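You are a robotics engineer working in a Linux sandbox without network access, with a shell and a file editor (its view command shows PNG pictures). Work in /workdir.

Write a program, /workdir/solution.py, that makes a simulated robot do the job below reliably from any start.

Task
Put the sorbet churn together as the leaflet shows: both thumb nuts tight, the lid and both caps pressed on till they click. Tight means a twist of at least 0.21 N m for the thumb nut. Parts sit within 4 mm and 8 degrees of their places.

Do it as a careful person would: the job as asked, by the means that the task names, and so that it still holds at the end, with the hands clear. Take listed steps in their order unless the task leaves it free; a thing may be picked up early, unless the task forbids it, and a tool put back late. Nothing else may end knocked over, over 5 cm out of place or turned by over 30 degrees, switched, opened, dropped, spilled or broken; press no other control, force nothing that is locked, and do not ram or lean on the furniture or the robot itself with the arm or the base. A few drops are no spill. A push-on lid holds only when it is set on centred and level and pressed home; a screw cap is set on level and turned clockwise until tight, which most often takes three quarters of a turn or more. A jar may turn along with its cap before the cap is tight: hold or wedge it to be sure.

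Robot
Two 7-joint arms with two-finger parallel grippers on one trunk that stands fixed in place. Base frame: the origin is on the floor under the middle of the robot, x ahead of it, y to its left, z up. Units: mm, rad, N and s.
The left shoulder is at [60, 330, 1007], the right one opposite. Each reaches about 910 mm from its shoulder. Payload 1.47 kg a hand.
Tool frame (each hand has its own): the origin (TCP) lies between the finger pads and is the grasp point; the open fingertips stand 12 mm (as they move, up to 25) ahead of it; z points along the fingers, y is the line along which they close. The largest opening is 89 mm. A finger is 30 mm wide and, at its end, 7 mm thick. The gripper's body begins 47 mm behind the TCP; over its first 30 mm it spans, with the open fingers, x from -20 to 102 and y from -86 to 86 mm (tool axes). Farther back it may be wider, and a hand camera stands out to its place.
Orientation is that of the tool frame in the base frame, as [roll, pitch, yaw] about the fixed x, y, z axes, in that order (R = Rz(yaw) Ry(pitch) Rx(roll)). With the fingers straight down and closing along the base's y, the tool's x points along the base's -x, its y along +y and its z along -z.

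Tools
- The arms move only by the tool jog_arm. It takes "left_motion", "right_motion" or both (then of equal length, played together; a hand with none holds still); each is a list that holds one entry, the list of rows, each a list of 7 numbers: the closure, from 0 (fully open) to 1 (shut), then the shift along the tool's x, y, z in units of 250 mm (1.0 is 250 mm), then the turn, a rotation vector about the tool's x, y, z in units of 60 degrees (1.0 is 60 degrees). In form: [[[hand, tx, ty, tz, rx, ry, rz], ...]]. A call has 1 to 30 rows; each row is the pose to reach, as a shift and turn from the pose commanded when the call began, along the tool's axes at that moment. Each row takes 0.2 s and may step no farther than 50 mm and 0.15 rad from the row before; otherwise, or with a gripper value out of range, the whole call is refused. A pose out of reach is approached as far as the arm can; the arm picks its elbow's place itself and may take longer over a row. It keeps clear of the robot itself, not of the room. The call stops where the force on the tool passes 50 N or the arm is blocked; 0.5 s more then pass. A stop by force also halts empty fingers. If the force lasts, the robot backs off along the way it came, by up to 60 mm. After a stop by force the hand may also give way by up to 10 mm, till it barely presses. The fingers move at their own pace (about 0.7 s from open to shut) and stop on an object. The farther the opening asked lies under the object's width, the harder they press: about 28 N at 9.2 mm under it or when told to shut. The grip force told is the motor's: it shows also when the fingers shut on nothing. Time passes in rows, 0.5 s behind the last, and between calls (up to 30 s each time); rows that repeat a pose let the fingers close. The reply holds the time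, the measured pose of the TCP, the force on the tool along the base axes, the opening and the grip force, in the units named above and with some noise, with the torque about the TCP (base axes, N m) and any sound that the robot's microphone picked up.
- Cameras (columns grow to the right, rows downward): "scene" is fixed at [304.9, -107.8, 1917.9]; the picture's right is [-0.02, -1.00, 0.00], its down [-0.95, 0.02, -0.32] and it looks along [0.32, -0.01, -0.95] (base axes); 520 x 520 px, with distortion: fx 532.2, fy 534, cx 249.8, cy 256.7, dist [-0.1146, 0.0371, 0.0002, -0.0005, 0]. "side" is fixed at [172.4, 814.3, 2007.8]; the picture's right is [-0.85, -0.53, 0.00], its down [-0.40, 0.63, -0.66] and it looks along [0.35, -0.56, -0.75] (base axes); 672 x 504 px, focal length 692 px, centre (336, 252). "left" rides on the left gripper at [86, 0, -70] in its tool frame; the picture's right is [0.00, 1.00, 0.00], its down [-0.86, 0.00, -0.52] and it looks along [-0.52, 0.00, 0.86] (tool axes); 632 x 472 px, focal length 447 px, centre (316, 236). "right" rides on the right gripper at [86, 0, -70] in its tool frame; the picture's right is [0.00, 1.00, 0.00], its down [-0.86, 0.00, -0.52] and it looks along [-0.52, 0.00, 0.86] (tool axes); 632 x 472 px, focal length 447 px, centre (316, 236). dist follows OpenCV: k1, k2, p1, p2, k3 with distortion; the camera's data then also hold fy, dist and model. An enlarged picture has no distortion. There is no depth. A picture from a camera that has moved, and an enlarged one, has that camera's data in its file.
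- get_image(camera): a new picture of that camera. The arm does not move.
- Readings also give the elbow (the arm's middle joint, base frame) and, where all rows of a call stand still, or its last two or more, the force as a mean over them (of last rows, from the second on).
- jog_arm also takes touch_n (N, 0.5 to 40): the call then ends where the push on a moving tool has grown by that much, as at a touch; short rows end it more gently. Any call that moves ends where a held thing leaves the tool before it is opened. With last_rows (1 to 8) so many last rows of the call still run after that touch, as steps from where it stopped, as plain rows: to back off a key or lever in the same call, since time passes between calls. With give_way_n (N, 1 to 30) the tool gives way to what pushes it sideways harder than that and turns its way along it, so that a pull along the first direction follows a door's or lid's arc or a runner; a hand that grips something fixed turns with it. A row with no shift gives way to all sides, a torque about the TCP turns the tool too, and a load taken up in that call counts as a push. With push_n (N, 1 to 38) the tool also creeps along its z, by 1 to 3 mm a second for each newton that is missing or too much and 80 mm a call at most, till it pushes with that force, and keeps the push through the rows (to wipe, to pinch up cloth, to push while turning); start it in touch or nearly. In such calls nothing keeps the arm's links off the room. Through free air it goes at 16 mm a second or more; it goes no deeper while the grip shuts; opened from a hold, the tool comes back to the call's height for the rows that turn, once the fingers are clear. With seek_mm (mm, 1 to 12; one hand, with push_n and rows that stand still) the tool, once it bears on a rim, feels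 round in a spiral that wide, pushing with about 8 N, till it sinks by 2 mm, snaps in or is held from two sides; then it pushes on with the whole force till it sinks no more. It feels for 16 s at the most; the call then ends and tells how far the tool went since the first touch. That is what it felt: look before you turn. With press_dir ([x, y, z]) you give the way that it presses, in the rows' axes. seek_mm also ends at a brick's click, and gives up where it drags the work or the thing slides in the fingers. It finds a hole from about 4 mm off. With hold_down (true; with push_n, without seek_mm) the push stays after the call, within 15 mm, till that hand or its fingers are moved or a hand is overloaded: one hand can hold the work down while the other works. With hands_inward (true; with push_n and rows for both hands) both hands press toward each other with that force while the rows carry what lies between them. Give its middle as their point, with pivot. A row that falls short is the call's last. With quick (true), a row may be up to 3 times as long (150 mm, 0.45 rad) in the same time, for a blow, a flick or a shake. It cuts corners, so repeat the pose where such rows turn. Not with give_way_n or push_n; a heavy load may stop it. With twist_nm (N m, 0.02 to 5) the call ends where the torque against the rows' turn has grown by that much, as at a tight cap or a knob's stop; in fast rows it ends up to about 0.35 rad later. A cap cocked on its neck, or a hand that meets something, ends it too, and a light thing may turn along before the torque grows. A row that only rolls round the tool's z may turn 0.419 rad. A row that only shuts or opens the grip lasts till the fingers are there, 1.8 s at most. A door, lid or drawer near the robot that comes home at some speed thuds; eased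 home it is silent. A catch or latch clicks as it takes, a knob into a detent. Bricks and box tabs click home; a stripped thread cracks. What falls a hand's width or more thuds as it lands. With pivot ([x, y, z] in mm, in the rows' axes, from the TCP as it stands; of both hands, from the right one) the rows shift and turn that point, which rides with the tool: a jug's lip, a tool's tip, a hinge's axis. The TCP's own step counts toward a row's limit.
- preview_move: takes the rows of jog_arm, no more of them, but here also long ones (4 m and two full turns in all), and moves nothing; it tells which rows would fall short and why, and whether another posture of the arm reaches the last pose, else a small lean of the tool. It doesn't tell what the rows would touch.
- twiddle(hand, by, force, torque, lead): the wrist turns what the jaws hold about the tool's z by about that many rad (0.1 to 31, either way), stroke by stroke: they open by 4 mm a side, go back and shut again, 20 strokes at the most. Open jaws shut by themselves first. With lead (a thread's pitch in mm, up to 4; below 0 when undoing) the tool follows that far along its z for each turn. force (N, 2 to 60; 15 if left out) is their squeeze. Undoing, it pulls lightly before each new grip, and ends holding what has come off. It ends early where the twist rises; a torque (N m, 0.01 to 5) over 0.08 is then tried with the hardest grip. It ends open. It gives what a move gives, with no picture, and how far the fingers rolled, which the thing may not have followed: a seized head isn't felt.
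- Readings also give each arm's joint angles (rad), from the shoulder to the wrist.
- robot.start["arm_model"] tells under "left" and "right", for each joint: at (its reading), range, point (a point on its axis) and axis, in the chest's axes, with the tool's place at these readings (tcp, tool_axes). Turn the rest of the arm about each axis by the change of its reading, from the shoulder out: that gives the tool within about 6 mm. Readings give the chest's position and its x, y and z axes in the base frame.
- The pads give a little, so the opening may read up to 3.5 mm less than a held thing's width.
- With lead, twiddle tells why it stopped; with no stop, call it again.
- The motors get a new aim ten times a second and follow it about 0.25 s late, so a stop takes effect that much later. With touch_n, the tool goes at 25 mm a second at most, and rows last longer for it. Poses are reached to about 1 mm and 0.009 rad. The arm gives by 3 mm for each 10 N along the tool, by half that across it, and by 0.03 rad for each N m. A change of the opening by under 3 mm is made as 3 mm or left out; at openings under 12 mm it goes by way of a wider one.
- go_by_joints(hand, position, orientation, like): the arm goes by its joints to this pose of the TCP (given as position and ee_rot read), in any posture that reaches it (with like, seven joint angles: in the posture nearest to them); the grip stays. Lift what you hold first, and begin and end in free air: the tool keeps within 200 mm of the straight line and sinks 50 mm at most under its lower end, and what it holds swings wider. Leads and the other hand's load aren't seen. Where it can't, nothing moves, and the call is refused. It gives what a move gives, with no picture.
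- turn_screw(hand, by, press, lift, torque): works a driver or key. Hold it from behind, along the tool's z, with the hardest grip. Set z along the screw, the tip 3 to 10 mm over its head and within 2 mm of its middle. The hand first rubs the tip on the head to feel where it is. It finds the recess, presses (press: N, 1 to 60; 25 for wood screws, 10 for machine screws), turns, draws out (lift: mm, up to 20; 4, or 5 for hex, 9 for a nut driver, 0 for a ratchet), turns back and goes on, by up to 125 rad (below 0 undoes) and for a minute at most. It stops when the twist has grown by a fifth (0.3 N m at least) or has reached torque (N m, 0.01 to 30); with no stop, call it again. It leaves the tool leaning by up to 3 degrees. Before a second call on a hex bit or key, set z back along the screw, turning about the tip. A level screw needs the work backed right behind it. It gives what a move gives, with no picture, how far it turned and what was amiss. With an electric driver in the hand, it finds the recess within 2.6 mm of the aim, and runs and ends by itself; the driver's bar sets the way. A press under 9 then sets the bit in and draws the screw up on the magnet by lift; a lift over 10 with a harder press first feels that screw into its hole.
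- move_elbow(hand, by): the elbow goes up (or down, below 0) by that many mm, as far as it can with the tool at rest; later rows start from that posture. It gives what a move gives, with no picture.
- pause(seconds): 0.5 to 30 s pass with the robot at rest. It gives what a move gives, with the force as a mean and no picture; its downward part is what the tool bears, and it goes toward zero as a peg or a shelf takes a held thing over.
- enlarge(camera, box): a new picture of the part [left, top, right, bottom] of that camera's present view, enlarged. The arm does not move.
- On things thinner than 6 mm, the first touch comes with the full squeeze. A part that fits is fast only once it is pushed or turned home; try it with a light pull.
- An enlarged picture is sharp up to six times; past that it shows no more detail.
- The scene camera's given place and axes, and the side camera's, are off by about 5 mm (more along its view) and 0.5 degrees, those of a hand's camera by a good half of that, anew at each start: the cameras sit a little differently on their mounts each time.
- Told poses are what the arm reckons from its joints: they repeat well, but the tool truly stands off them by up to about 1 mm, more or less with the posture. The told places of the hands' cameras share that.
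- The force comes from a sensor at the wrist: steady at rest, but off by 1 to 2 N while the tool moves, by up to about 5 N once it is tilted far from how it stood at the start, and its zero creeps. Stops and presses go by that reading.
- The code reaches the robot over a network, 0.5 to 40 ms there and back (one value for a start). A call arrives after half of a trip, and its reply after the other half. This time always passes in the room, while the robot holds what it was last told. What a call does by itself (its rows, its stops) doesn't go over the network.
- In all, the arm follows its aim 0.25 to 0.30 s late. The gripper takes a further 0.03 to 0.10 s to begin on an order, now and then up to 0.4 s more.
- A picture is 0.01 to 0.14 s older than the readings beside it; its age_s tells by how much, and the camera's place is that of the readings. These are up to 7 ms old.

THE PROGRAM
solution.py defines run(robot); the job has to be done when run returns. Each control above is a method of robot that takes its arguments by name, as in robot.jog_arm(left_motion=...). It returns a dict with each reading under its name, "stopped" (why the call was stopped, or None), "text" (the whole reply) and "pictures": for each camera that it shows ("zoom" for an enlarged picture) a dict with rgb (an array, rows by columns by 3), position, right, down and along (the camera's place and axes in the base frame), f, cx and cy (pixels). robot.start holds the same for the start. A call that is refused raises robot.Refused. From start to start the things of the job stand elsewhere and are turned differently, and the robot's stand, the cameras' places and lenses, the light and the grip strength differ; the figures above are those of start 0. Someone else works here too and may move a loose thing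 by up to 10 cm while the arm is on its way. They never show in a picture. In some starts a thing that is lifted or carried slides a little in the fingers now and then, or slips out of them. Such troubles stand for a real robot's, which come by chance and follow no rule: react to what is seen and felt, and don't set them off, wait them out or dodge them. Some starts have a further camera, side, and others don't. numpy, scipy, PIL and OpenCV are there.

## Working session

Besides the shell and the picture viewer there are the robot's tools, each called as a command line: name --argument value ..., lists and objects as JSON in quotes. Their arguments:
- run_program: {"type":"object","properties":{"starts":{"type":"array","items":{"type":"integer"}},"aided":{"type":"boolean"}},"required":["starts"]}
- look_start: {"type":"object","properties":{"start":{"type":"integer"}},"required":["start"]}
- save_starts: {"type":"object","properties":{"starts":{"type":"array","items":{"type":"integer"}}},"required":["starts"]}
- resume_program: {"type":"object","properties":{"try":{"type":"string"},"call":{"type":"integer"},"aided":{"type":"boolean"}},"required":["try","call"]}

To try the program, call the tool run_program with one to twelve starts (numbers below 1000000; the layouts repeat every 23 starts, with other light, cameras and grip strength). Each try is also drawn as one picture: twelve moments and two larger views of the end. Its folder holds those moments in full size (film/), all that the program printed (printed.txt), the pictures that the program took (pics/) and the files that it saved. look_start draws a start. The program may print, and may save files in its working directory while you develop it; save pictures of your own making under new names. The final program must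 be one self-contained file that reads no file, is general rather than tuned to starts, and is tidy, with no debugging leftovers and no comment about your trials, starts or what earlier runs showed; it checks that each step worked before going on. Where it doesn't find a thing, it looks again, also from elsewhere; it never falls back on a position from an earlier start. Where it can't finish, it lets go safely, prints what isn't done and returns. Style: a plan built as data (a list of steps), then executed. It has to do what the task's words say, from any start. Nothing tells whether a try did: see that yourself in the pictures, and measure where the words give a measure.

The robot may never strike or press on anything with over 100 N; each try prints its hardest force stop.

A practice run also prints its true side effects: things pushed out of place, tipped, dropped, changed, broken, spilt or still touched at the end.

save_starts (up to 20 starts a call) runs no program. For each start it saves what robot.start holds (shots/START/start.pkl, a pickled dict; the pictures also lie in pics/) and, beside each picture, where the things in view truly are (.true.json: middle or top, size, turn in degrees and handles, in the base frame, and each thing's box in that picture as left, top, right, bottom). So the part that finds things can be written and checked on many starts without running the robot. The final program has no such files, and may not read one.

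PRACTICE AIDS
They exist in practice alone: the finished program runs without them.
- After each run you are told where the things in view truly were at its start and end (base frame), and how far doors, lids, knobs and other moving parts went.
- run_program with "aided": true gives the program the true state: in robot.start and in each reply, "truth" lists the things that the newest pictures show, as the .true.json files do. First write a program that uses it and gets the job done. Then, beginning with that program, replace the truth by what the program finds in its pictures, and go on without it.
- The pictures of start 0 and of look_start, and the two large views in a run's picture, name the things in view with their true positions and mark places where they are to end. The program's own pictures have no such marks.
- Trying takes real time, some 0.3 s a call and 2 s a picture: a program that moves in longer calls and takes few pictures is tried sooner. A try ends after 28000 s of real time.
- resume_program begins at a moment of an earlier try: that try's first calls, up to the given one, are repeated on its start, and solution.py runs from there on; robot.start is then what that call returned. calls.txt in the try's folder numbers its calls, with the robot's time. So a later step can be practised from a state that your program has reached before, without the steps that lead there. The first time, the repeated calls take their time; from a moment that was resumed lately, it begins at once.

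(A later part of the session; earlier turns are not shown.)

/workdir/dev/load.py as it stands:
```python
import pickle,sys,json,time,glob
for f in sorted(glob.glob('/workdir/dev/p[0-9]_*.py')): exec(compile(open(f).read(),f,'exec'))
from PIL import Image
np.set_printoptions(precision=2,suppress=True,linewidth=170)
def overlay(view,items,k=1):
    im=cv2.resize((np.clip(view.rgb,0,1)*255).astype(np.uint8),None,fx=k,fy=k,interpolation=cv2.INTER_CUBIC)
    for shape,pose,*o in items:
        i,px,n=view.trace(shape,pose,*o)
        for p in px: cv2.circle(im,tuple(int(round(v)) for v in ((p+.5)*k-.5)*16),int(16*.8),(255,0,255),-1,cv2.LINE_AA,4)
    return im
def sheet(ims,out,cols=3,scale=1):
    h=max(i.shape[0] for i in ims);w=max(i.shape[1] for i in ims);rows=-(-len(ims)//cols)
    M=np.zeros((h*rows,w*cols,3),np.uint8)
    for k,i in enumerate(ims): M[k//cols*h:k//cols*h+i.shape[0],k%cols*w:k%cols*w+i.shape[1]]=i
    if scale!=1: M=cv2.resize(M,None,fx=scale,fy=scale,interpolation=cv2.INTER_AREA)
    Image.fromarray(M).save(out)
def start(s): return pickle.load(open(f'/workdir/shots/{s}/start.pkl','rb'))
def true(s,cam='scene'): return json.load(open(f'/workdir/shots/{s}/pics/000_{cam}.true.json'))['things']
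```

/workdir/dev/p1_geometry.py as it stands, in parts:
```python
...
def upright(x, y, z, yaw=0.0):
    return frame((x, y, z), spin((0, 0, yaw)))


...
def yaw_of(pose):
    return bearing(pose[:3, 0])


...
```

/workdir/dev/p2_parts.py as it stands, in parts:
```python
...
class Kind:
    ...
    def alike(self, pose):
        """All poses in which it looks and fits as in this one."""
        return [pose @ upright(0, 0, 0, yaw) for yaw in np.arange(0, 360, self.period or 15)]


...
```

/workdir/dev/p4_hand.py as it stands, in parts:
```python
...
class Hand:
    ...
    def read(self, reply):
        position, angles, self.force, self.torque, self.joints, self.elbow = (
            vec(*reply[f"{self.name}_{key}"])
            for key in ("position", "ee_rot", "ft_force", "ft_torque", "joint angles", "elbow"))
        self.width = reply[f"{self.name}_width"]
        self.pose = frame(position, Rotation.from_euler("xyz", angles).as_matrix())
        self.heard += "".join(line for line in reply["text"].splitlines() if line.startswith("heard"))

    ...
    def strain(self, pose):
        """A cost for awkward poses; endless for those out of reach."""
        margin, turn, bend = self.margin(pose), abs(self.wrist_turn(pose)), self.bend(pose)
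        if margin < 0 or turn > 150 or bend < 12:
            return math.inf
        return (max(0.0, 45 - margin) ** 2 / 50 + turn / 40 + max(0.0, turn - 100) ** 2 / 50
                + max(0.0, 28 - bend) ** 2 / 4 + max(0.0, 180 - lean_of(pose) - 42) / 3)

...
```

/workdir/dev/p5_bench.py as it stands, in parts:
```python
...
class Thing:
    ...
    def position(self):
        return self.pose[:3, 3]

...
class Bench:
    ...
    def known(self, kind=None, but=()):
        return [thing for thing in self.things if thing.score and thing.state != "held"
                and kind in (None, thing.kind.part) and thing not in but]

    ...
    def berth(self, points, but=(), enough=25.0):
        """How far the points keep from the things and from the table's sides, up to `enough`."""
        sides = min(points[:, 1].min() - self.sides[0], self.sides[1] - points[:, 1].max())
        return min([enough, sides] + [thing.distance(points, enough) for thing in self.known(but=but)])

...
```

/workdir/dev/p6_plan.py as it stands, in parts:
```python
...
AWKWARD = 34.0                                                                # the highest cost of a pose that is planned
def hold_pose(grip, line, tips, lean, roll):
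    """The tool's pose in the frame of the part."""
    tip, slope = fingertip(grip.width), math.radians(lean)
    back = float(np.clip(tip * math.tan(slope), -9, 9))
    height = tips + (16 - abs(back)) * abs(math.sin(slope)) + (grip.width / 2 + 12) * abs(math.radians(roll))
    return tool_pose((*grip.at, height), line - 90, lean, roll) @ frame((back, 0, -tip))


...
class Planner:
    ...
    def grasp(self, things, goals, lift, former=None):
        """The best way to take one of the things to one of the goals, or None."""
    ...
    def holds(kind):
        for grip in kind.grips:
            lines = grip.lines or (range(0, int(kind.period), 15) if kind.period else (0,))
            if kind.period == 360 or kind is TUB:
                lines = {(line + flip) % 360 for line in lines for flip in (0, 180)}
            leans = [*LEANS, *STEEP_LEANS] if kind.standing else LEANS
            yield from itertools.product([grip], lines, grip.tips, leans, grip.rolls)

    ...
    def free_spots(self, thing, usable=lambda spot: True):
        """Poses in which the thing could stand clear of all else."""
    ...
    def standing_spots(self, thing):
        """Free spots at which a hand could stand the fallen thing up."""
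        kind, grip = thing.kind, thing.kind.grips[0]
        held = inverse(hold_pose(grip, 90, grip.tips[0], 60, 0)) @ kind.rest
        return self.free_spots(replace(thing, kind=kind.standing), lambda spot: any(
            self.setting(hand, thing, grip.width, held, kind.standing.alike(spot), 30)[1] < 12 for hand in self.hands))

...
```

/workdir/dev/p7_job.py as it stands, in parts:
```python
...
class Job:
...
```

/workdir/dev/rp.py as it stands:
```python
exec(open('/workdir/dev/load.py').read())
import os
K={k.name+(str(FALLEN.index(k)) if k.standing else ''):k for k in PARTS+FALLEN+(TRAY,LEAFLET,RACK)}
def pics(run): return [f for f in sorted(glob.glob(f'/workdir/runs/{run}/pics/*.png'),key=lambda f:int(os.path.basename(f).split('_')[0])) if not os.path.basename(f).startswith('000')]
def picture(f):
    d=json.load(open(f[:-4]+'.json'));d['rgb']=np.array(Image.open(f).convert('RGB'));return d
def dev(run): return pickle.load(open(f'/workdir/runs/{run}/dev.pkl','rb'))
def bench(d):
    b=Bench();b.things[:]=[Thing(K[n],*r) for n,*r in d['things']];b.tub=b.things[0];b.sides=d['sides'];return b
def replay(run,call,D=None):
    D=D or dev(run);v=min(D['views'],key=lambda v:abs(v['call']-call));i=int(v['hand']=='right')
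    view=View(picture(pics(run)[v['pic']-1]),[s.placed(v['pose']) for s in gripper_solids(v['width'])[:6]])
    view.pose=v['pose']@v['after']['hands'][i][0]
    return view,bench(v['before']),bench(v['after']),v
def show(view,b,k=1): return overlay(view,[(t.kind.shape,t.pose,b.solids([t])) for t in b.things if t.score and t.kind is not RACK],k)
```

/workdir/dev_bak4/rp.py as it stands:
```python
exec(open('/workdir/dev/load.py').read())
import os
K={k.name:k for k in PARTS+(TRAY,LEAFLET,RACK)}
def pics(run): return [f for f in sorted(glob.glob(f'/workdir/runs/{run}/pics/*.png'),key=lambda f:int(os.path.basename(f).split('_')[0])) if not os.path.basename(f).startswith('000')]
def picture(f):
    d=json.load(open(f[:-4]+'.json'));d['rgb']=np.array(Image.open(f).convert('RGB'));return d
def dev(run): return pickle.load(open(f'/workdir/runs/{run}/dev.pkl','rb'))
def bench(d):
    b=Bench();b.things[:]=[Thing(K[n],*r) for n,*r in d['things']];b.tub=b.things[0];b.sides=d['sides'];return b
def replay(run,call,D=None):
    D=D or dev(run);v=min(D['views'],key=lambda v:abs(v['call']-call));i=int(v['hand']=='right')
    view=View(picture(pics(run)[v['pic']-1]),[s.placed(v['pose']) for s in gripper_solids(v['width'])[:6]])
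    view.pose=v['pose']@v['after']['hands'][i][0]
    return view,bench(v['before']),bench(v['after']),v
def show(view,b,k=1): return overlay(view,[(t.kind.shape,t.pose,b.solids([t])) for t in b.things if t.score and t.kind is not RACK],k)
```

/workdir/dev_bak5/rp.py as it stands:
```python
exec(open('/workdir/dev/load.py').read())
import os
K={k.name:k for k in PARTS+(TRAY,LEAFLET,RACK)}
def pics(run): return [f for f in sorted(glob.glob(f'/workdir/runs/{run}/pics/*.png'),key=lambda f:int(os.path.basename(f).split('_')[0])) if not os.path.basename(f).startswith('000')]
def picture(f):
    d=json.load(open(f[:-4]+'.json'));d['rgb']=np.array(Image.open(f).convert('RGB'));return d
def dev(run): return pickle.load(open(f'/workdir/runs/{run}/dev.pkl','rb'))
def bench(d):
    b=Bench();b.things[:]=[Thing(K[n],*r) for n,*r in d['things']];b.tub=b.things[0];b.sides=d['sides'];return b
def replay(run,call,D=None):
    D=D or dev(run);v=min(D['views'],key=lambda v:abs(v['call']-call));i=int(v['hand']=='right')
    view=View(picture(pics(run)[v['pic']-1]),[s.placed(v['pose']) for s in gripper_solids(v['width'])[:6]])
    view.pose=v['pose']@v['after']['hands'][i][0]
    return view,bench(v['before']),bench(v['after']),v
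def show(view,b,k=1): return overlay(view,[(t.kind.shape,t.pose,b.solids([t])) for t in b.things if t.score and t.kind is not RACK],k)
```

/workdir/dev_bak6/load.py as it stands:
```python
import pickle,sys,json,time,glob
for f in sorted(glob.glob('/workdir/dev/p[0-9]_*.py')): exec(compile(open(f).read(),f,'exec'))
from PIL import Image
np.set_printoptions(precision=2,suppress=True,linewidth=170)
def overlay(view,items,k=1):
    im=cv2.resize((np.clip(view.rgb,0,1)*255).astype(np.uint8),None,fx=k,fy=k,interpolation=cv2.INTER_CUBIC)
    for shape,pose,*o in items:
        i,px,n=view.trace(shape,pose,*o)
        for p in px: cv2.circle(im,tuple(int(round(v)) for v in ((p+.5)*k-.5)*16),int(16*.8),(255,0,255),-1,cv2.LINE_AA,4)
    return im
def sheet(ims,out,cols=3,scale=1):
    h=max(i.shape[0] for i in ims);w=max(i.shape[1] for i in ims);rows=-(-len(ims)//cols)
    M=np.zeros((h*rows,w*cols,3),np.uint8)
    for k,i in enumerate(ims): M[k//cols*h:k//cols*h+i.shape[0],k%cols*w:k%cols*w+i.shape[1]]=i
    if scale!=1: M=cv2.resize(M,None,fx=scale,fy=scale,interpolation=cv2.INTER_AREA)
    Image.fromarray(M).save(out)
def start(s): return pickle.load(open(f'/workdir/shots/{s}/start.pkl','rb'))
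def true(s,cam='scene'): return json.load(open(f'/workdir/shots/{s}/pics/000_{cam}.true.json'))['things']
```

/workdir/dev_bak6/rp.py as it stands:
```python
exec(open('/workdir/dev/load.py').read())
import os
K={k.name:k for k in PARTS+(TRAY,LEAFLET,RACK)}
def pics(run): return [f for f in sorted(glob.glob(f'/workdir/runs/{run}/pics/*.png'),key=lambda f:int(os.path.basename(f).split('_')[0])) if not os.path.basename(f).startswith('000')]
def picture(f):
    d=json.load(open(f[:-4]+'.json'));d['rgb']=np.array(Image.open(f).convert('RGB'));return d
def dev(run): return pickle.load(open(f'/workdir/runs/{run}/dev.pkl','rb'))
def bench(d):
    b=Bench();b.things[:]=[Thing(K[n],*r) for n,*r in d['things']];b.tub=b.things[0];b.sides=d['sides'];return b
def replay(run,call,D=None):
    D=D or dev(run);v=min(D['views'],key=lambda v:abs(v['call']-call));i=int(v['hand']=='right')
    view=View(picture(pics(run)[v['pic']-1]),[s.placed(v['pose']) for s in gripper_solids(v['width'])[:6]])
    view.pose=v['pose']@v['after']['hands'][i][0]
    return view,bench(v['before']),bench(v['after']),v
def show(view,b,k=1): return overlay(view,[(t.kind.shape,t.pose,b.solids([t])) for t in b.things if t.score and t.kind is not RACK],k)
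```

View /workdir/dev/t.png

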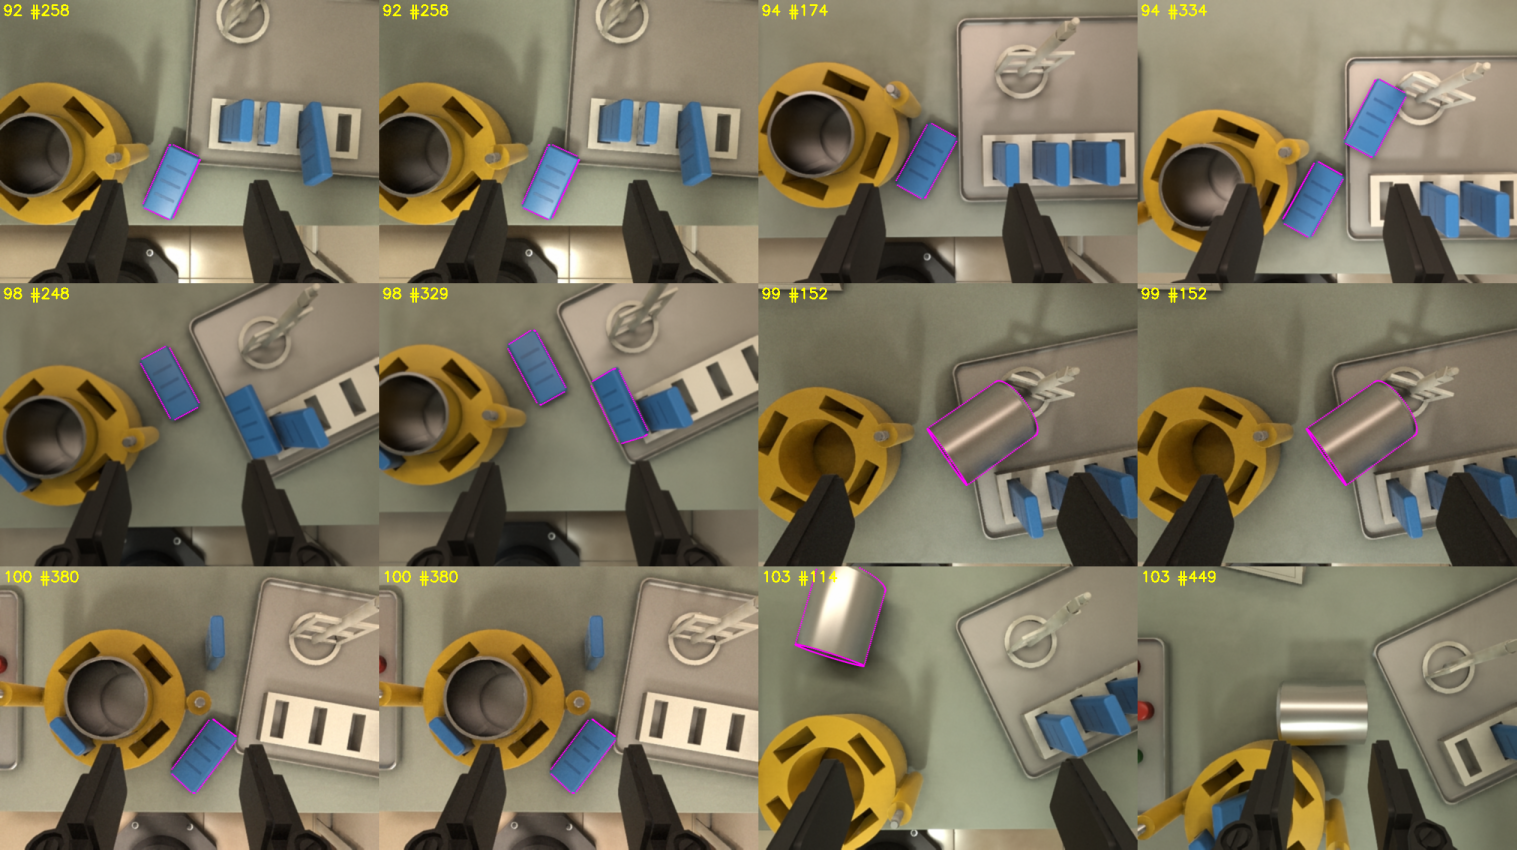

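```bash
cd /workdir/dev; cat > f3.py <<'E'
exec(open('rp.py').read())
class R: start=start(0)
CASES=[('025_start92',266),('025_start94',174),('025_start94',334),('025_start98',268),('025_start98',329),('025_start99',152),('025_start100',380),('025_start103',114),('025_start103',272)]
hp=lambda p:f'{p[:3,3].round()} h{yaw_of(p):.0f} t{math.degrees(math.asin(p[2,0])):.0f}'
def case(run,call):
    D=dev(run);v=next(v for v in D['views'] if v['call']>call);b=bench(v['before'])
    job=Job(R);job.bench=job.planner.bench=b
    return job,[t for t in b.known() if t.kind.standing]
if __name__=='__main__':
  for run,call in CASES:
    job,things=case(run,call);P=job.planner
    for thing in things:
        t0=time.time();st=P.standing_spots(thing);fs=P.free_spots(thing)
        g=P.grasp([thing],[upright(*thing.position[:2],900,yaw_of(thing.pose))],0)
        best=max((P.berth(h,a@hold_pose(*hold),hold[0].width+6,[thing]),hp(a@hold_pose(*hold))) for hold in P.holds(thing.kind) for a in thing.kind.alike(thing.pose) for h in job.hands if h.strain(a@hold_pose(*hold))<AWKWARD)
        print(run[9:],call,thing.kind.name,hp(thing.pose),'stand',{tuple(s[:2,3].astype(int).tolist()) for s in st},'free',len(fs),'grasp',g and hp(g.pose),'best berth',round(best[0],1),best[1],f'{time.time()-t0:.0f}s',flush=True)
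E
OMP_NUM_THREADS=1 timeout 500 python3 f3.py; sed -n '/#114  /,/#146 /p' ../runs/025_start103/log.txt | cut -c1-220 | head -30; sed -n '/DROPPED/,/#273 /p' ../runs/025_start100/log.txt | grep -v touch | cut -c1-200 | head -30
```

```text
92 266 freezer pack [ 570. -243.  745.] h157 t-6 stand {(720, -520), (720, -190), (720, -460), (720, -400), (720, -220), (690, -220)} free 12 grasp None best berth 0.0 [ 543. -229.  766.] h-23 t6 3s
94 174 freezer pack [ 612. -165.  740.] h151 t-0 stand {(660, 170), (630, 170), (660, 50), (630, 50), (690, 170), (600, 50)} free 12 grasp None best berth -15.5 [ 638. -178.  770.] h149 t24 3s
94 334 freezer pack [ 611. -164.  737.] h151 t5 stand {(660, 170), (630, 170), (660, 50), (630, 50), (690, 170), (600, 50)} free 12 grasp None best berth 0.0 [ 638. -178.  766.] h151 t23 3s
94 334 freezer pack [ 717. -243.  750.] h152 t1 stand {(660, -460), (660, 170), (630, 170), (660, 50), (690, 170), (690, 50)} free 12 grasp None best berth 5.0 [ 693. -230.  779.] h-28 t5 3s
98 268 freezer pack [ 706. -137.  737.] h28 t3 stand {(720, 200), (660, 290), (690, 200), (690, 290), (690, 80), (660, 200)} free 6 grasp None best berth 0.0 [ 702. -133.  765.] h32 t20 2s
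98 329 freezer pack [ 706. -138.  738.] h28 t1 stand {(720, 200), (660, 290), (690, 200), (690, 290), (690, 80), (660, 200)} free 6 grasp None best berth 0.0 [ 703. -133.  762.] h28 t1 2s
98 329 freezer pack [ 653. -250.  757.] h26 t0 stand {(720, 200), (660, 290), (690, 200), (690, 290), (690, 80), (660, 200)} free 0 grasp None best berth 0.0 [ 645. -233.  773.] h26 t0 2s
99 152 canister [ 686. -251.  749.] h-55 t-7 stand {(720, -430)} free 0 grasp [ 675. -233.  802.] h125 t19 best berth 4.0 [ 681. -243.  795.] h125 t-5 6s
100 380 freezer pack [ 588. -129.  747.] h143 t-1 stand {(630, -430), (600, -430), (720, -340), (690, 200), (720, -370), (660, -430)} free 12 grasp None best berth 0.0 [571. -98. 775.] h-22 t27 3s
103 114 canister [ 790. -118.  740.] h-16 t0 stand {(630, -250), (600, -280), (720, -220), (660, -250), (690, -220)} free 6 grasp [ 776. -114.  787.] h-16 t24 best berth 10.0 [ 776. -114.  793.] h-16 t30 4s
103 272 canister [ 707. -197.  736.] h-89 t3 stand {(600, -280)} free 6 grasp None best berth 6.2 [ 706. -189.  789.] h92 t63 5s
  316 #114       EXAMINE 3s canister1 0.82 True [0.77, 0.6, 0.52] [ 790.1 -118.2  740. ] False err[-0.9 -0.2  0. ] T90/90
  316 #114    plan 1.5s right [ 763.2 -110.6  793.3] h-16 t30 open89 at[-28.   0.] margin81 berth10.0 score0.82 err[-0.9 -0.2  0. ] T90/90
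  326 #119    plan 1.5s right [ 764.1 -110.6  793.2] h-16 t30 open89 at[-28.   0.] margin81 berth10.0 score0.61 err[ 0.1 -0.2 -0.1] T90/90
  336 #123    plan 1.2s right [ 763.7 -110.3  792.2] h-16 t30 open89 at[-28.   0.] margin81 berth10.0 score0.72 err[-0.4 -0.1 -1.1] T90/90
  347 #130    in grip0 0.84 by [-3.2 -0.  -0.1 -0.   0.1  0.4] err[-3.7  0.3  0.2] T90/90
  347 #130    grabbed w 78.5 f [0.2 0.6 0.1] [ 0.5  0.9 -0.1  1.4 -0.5  0.5  1. ]
  352 #133       < jog_arm right hand out of reach, approached as far as the arm can: row 6 (row 6: the arm is stretched; short by 5.0 mm and 0.087 rad)
  353 #134       < jog_arm right hand out of reach, approached as far as the arm can: row 1 (row 1: the arm is stretched; short by 5.0 mm and 0.052 rad)
  353 #134    TROUBLE the arm fell short
  359 #137       < jog_arm right hand out of reach, approached as far as the arm can: row 1 (row 1: the arm is stretched; short by 3.0 mm and 0.035 rad)
  359 #137    TROUBLE the arm fell short
  365 #140       < jog_arm right hand out of reach, approached as far as the arm can: row 1 (row 1: the arm is stretched; short by 6.0 mm and 0.052 rad)
  365 #140    TROUBLE the arm fell short
  382 #146    plan 0.3s None
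  281 #130 DROPPED [(array([ 649., -142.,  786.]), 12), (array([ 630., -272.,  790.]), 0), (array([ 622., -322.,  790.]), 0), (array([ 614., -371.,  790.]), 0)]
  281 #130 FREEZER PACK 1 INTO ITS SLOT (real 714s cpu 183)
  288 #134       seek 3s tub:0.96[-0.  -0.3 -0. ] yaw-0.4
  298 #138       refit tub 0.82 by [ 0.1  3.3  0.  -0.  -0.   0. ] err[ 0.1  3.  -0. ] yaw-0.4
  310 #144       refit tub 0.00 by [0. 0. 0. 0. 0. 0.] err[ 0.1  3.  -0. ] yaw-0.4
  316 #148       refit tub 0.00 by [0. 0. 0. 0. 0. 0.] err[ 0.1  3.  -0. ] yaw-0.4
  316 #148       seek 1s tub:0.67[ 0.6  0.4 -0. ] yaw-0.1
  316 #148       refit tub 0.82 by [ 0.1  3.2 -0.  -0.  -0.  -0. ] err[ 0.7  3.5 -0. ] yaw-0.1
  316 #148       seek 1s tub:0.82[ 0.7  3.5 -0. ] yaw-0.1
  316 #148       seek 1s tub:0.82[ 0.7  3.5 -0. ] yaw-0.1
  316 #148       refit tub 0.00 by [0. 0. 0. 0. 0. 0.] err[ 0.7  3.5 -0. ] yaw-0.1
  316 #148       seek 3s s bar:0.78[-0.3  0.4 -0. ] yaw-0.2
  316 #148       refit tub 0.82 by [ 0.1  3.1 -0.  -0.  -0.  -0. ] err[ 0.7  3.5 -0. ] yaw-0.1
  316 #148       seek 1s s bar:0.78[-0.3  0.4 -0. ] yaw-0.2
  316 #148       seek 1s s bar:0.78[-0.3  0.4 -0. ] yaw-0.2
  316 #148       refit tub 0.00 by [0. 0. 0. 0. 0. 0.] err[ 0.7  3.5 -0. ] yaw-0.1
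  316 #148       seek 0s  pack:0.98[-1.2 -0.3 -0.5] yaw0.3  pack:0.00  pack:0.80[ 1.   0.4 -0.5] yaw-2.0  pack:0.98[-0.2 -0.6 -0.5] yaw0.1
  316 #148       refit tub 0.82 by [ 0.1  3.2 -0.  -0.  -0.  -0. ] err[0.7 3.5 0. ] yaw-0.1
  316 #148       seek 2s  pack:0.98[-1.2 -0.3 -0.5] yaw0.3  pack:0.00  pack:0.81[-0.8  0.5 -0.5] yaw-0.1  pack:0.98[-0.2 -0.6 -0.5] yaw0.1
  316 #148       seek 2s  pack:0.98[-1.2 -0.3 -0.5] yaw0.2  pack:0.55[ 0.8  7.3 -0.5] yaw4.7 T12/0  pack:0.97[-0.6  0.1 -0.5] yaw1.2  pack:0.93[-0.3  0.2 -0.5] yaw-0.9
  316 #148       refit tub 0.84 by [-0.1 -3.2  0.  -0.   0.   0. ] err[0.6 0.3 0. ] yaw-0.1
  316 #148       seek 8s addle:0.84[ 0.2 -0.2 -0.5] yaw1.2
  316 #148       refit tub 0.82 by [ 0.1  3.2 -0.  -0.  -0.  -0. ] err[0.7 3.5 0. ] yaw-0.1
  316 #148       seek 8s addle:0.84[ 0.2 -0.2 -0.5] yaw1.2
  316 #148       seek 8s addle:0.83[ 0.1 -0.2 -0.5] yaw-0.3
  316 #148       refit tub 0.85 by [-0.1 -3.2  0.  -0.   0.   0. ] err[0.6 0.3 0. ] yaw-0.1
  316 #148     52s tub:0.85[0.6 0.3 0. ] yaw-0.1 lid:0.98[-0.2  0.5 -0.1] s bar:0.78[-0.2  0.4 -0. ] yaw-0.2  pack:0.98[-1.2 -0.3 -0.5] yaw0.3  pack:0.82[0.5 6.3 2.4] yaw1.8 T12/3  pack:0.94[-0.6  0.2
  316 #148    plan 0.8s right [ 651.8 -138.8  851.2] h75 t29 open58 at[0. 0.] margin142 berth10.0 score0.82 err[0.5 6.3 2.4] yaw1.8 T12/3
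  353 #153       refit tub 0.86 by [-0.1 -1.2 -0.   0.  -0.  -0.4] err[ 0.6 -0.8  0. ] yaw-0.4
  353 #153    plan 0.9s right [ 650.9 -138.2  848.7] h73 t27 open58 at[0. 0.] margin146 berth10.0 score0.85 err[-0.6  5.8 -0.1] yaw-0.6 T12/4
```

```bash
cd /workdir/dev; cat o5.py | head -40; grep -n "def set_down" -B22 -A48 p7_job.py | head -120
```

```text
exec(open('/workdir/dev/load.py').read())
NAMES={'churn tub':TUB,'steel canister':CANISTER,'churn paddle':PADDLE,'canister lid':LID,'baking tray':TRAY,**{k.name:k for k in PARTS}}
def hp(p): return f'h{yaw_of(p):.0f} t{math.degrees(math.asin(p[2,0])):.0f}'
def truejob(s):
    class Rb: start=start(s)
    job=Job(Rb);b=job.bench;T=true(s)
    for x in T:
        k=NAMES[x['name']]
        if k is TRAY: continue
        t=[t for t in b.things if t.kind is k and not t.score][0];t.pose=upright(*x['centre'][:2],x['foot_top_z'][0],x['yaw']);t.score=1;t.rough=False
        if k is CRANK: t.pose=t.pose@frame((-24.5,0,0))
    tr=[t for t in b.things if t.kind is TRAY];bar=b.known(BAR)[0].pose;can=b.known(CANISTER)[0].pose
    red=b.known(HUB_CAP)[0].pose
    tr[0].pose=red@frame((-118,-22,-4));tr[1].pose=can@frame((-60,-48,-4))
    for t in tr: t.score=1;t.rough=False
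    b.things+=[Thing(RACK,p.pose,1,'fixed',False) for p in b.known(PACK)]
    sp=b.outline()[:,0,1];b.sides=sp.min()-85,sp.max()+120
    return job
if __name__=='__main__':
  for s in map(int,sys.argv[1:]):
    job=truejob(s);b=job.bench;P=job.planner;t0=time.time();out=[]
    spot=P.tub_spot()
    if spot is not None:
        g=P.grasp([b.tub],[spot],0);out.append(f"tub{b.tub.position[:2].round()}{yaw_of(b.tub.pose):.0f}>{spot[:2,3].round()}{yaw_of(spot):.0f} s{P.post_strain(spot):.0f} {g and g.hand.name[0]+hp(g.pose)}");b.tub.pose=spot
    b.tub.pose=min(TUB.alike(b.tub.pose),key=lambda p:abs(wrap(yaw_of(p)-90)))
    for name,act,*a in PLAN:
        if act is not Job.fit_part: continue
        fit=a[0];seats=job.seats(fit);lift=(job.gates(fit,seats[0])[0]-seats[0])[2,3]+15;t1=time.time()
        g=P.grasp(job.find(fit.kind),seats,lift)
        if g is None:
            out.append(fit.kind.name[-4:]+':NONE');th=job.find(fit.kind)[0];th.pose=seats[0];th.state='fitted';continue
        seat,c=P.setting(g.hand,g.thing,g.grip.width,g.held,seats,lift)
        out.append(f"{fit.kind.name[-4:]}:{g.hand.name[0]}{hp(g.pose)} m{g.hand.margin(g.pose):.0f}"+(f" b{bb:.0f}" if (bb:=P.berth(g.pose,g.opening,[g.thing]))<6 else '')+(f" C{c:.0f}" if c>14 else '')+(f" [{time.time()-t1:.0f}s]" if time.time()-t1>3 else ''))
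        g.thing.pose=seat;g.thing.state='fitted'
    print(s,' | '.join(out))
272-            spots = self.planner.free_spots(
273-                thing, lambda spot: self.planner.grasp([replace(thing, pose=spot)], goals(), lift))
274-            hand = self.grab(kind, lambda: spots, 30)
275-            if hand is not None:
276-                hand.shift(30 * UP, 10)
277-                self.set_down(hand, spots)
278-                hand = self.grab(kind, goals, lift)
279-        if hand is None:
280-            raise Trouble(f"the {kind.name} can't be gripped where it stands")
281-        hand.shift(30 * UP, 10)
282-        return hand
283-
284-    def release(self, hand, state):
285-        """Opens the jaws and lifts them clear."""
286-        thing = hand.load
287-        self.bench.put(thing, hand.pose @ hand.held)
288-        thing.state, hand.load = state, None
289-        hand.set_jaws(hand.width + 2 * (RELEASE_GAP + thing.kind.grips[0].spare) + 1)
290-        top = thing.position[2] + thing.kind.top
291-        hand.go(hand.within_reach(shifted(hand.aim, (top + 35 - self.lowest(hand, hand.pose)) * UP)), 15)
292-        hand.reset()
293-
294:    def set_down(self, hand, spots):
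295-        """Stands the load on one of the spots."""
296-        thing = hand.load
297-        for _ in range(2):
298-            spot, _ = self.planner.setting(hand, thing, hand.width, hand.held, spots, 30)
299-            if spot is None:
300-                raise Trouble(f"there is no free spot for the {thing.kind.name}")
301-            held = hand.held
302-            self.travel(hand, shifted(spot @ inverse(held), 25 * UP))
303-            self.look(hand)
304-            if np.abs(gap_to(hand.held, held)).max() < 2:
305-                break
306-        idle = hand.force
307-        hand.shift(-40 * UP, 2, touch_n=4)
308-        hand.relieve(idle)
309-        self.release(hand, "loose")
310-        thing.pose, thing.askew = spot, False
311-
312-    def stand_up(self, thing):
313-        """Takes a fallen part with the hand leaning one way, and sets it upright leaning the other way."""
314-        kind, spots = thing.kind, self.planner.standing_spots(thing)
315-        hand = self.pick(kind, lambda: [spot @ inverse(kind.rest) for spot in spots], 30)
316-        load = hand.load
317-        load.kind, load.pose, hand.held = kind.standing, load.pose @ kind.rest, hand.held @ kind.rest
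318-        self.set_down(hand, spots)
319-        load.forget()
320-        self.look_for(kind.standing, load.position)
321-
322-    def draw_tub(self):
323-        """Slides the tub to where each hand reaches the post on its side."""
324-        tub = self.find(TUB)[0]
325-        for _ in range(3):
326-            spot = self.planner.tub_spot()
327-            if spot is None:
328-                break
329-            hand = self.grab(TUB, lambda: [slide(tub.pose, spot)[-1]], 0)
330-            if hand is None:
331-                raise Trouble("the tub can't be gripped")
332-            way = [pose @ inverse(hand.held) for pose in slide(tub.pose, spot)]
333-            hand.follow([shifted(pose, 1.5 * UP) for pose in way] + [way[-1]])
334-            self.release(hand, "loose")
335-            self.bench.put(tub, upright(*tub.position[:2], TABLE, yaw_of(tub.pose)))
336-            self.look_down(tub.position)
337-            if apart(self.find(TUB)[0].pose, spot) < 8:
338-                break
339-        if not self.bench.riders(TUB):
340-            tub.pose = min(TUB.alike(tub.pose), key=lambda pose: abs(wrap(yaw_of(pose) - 90)))
341-
342-    # Fitting
```

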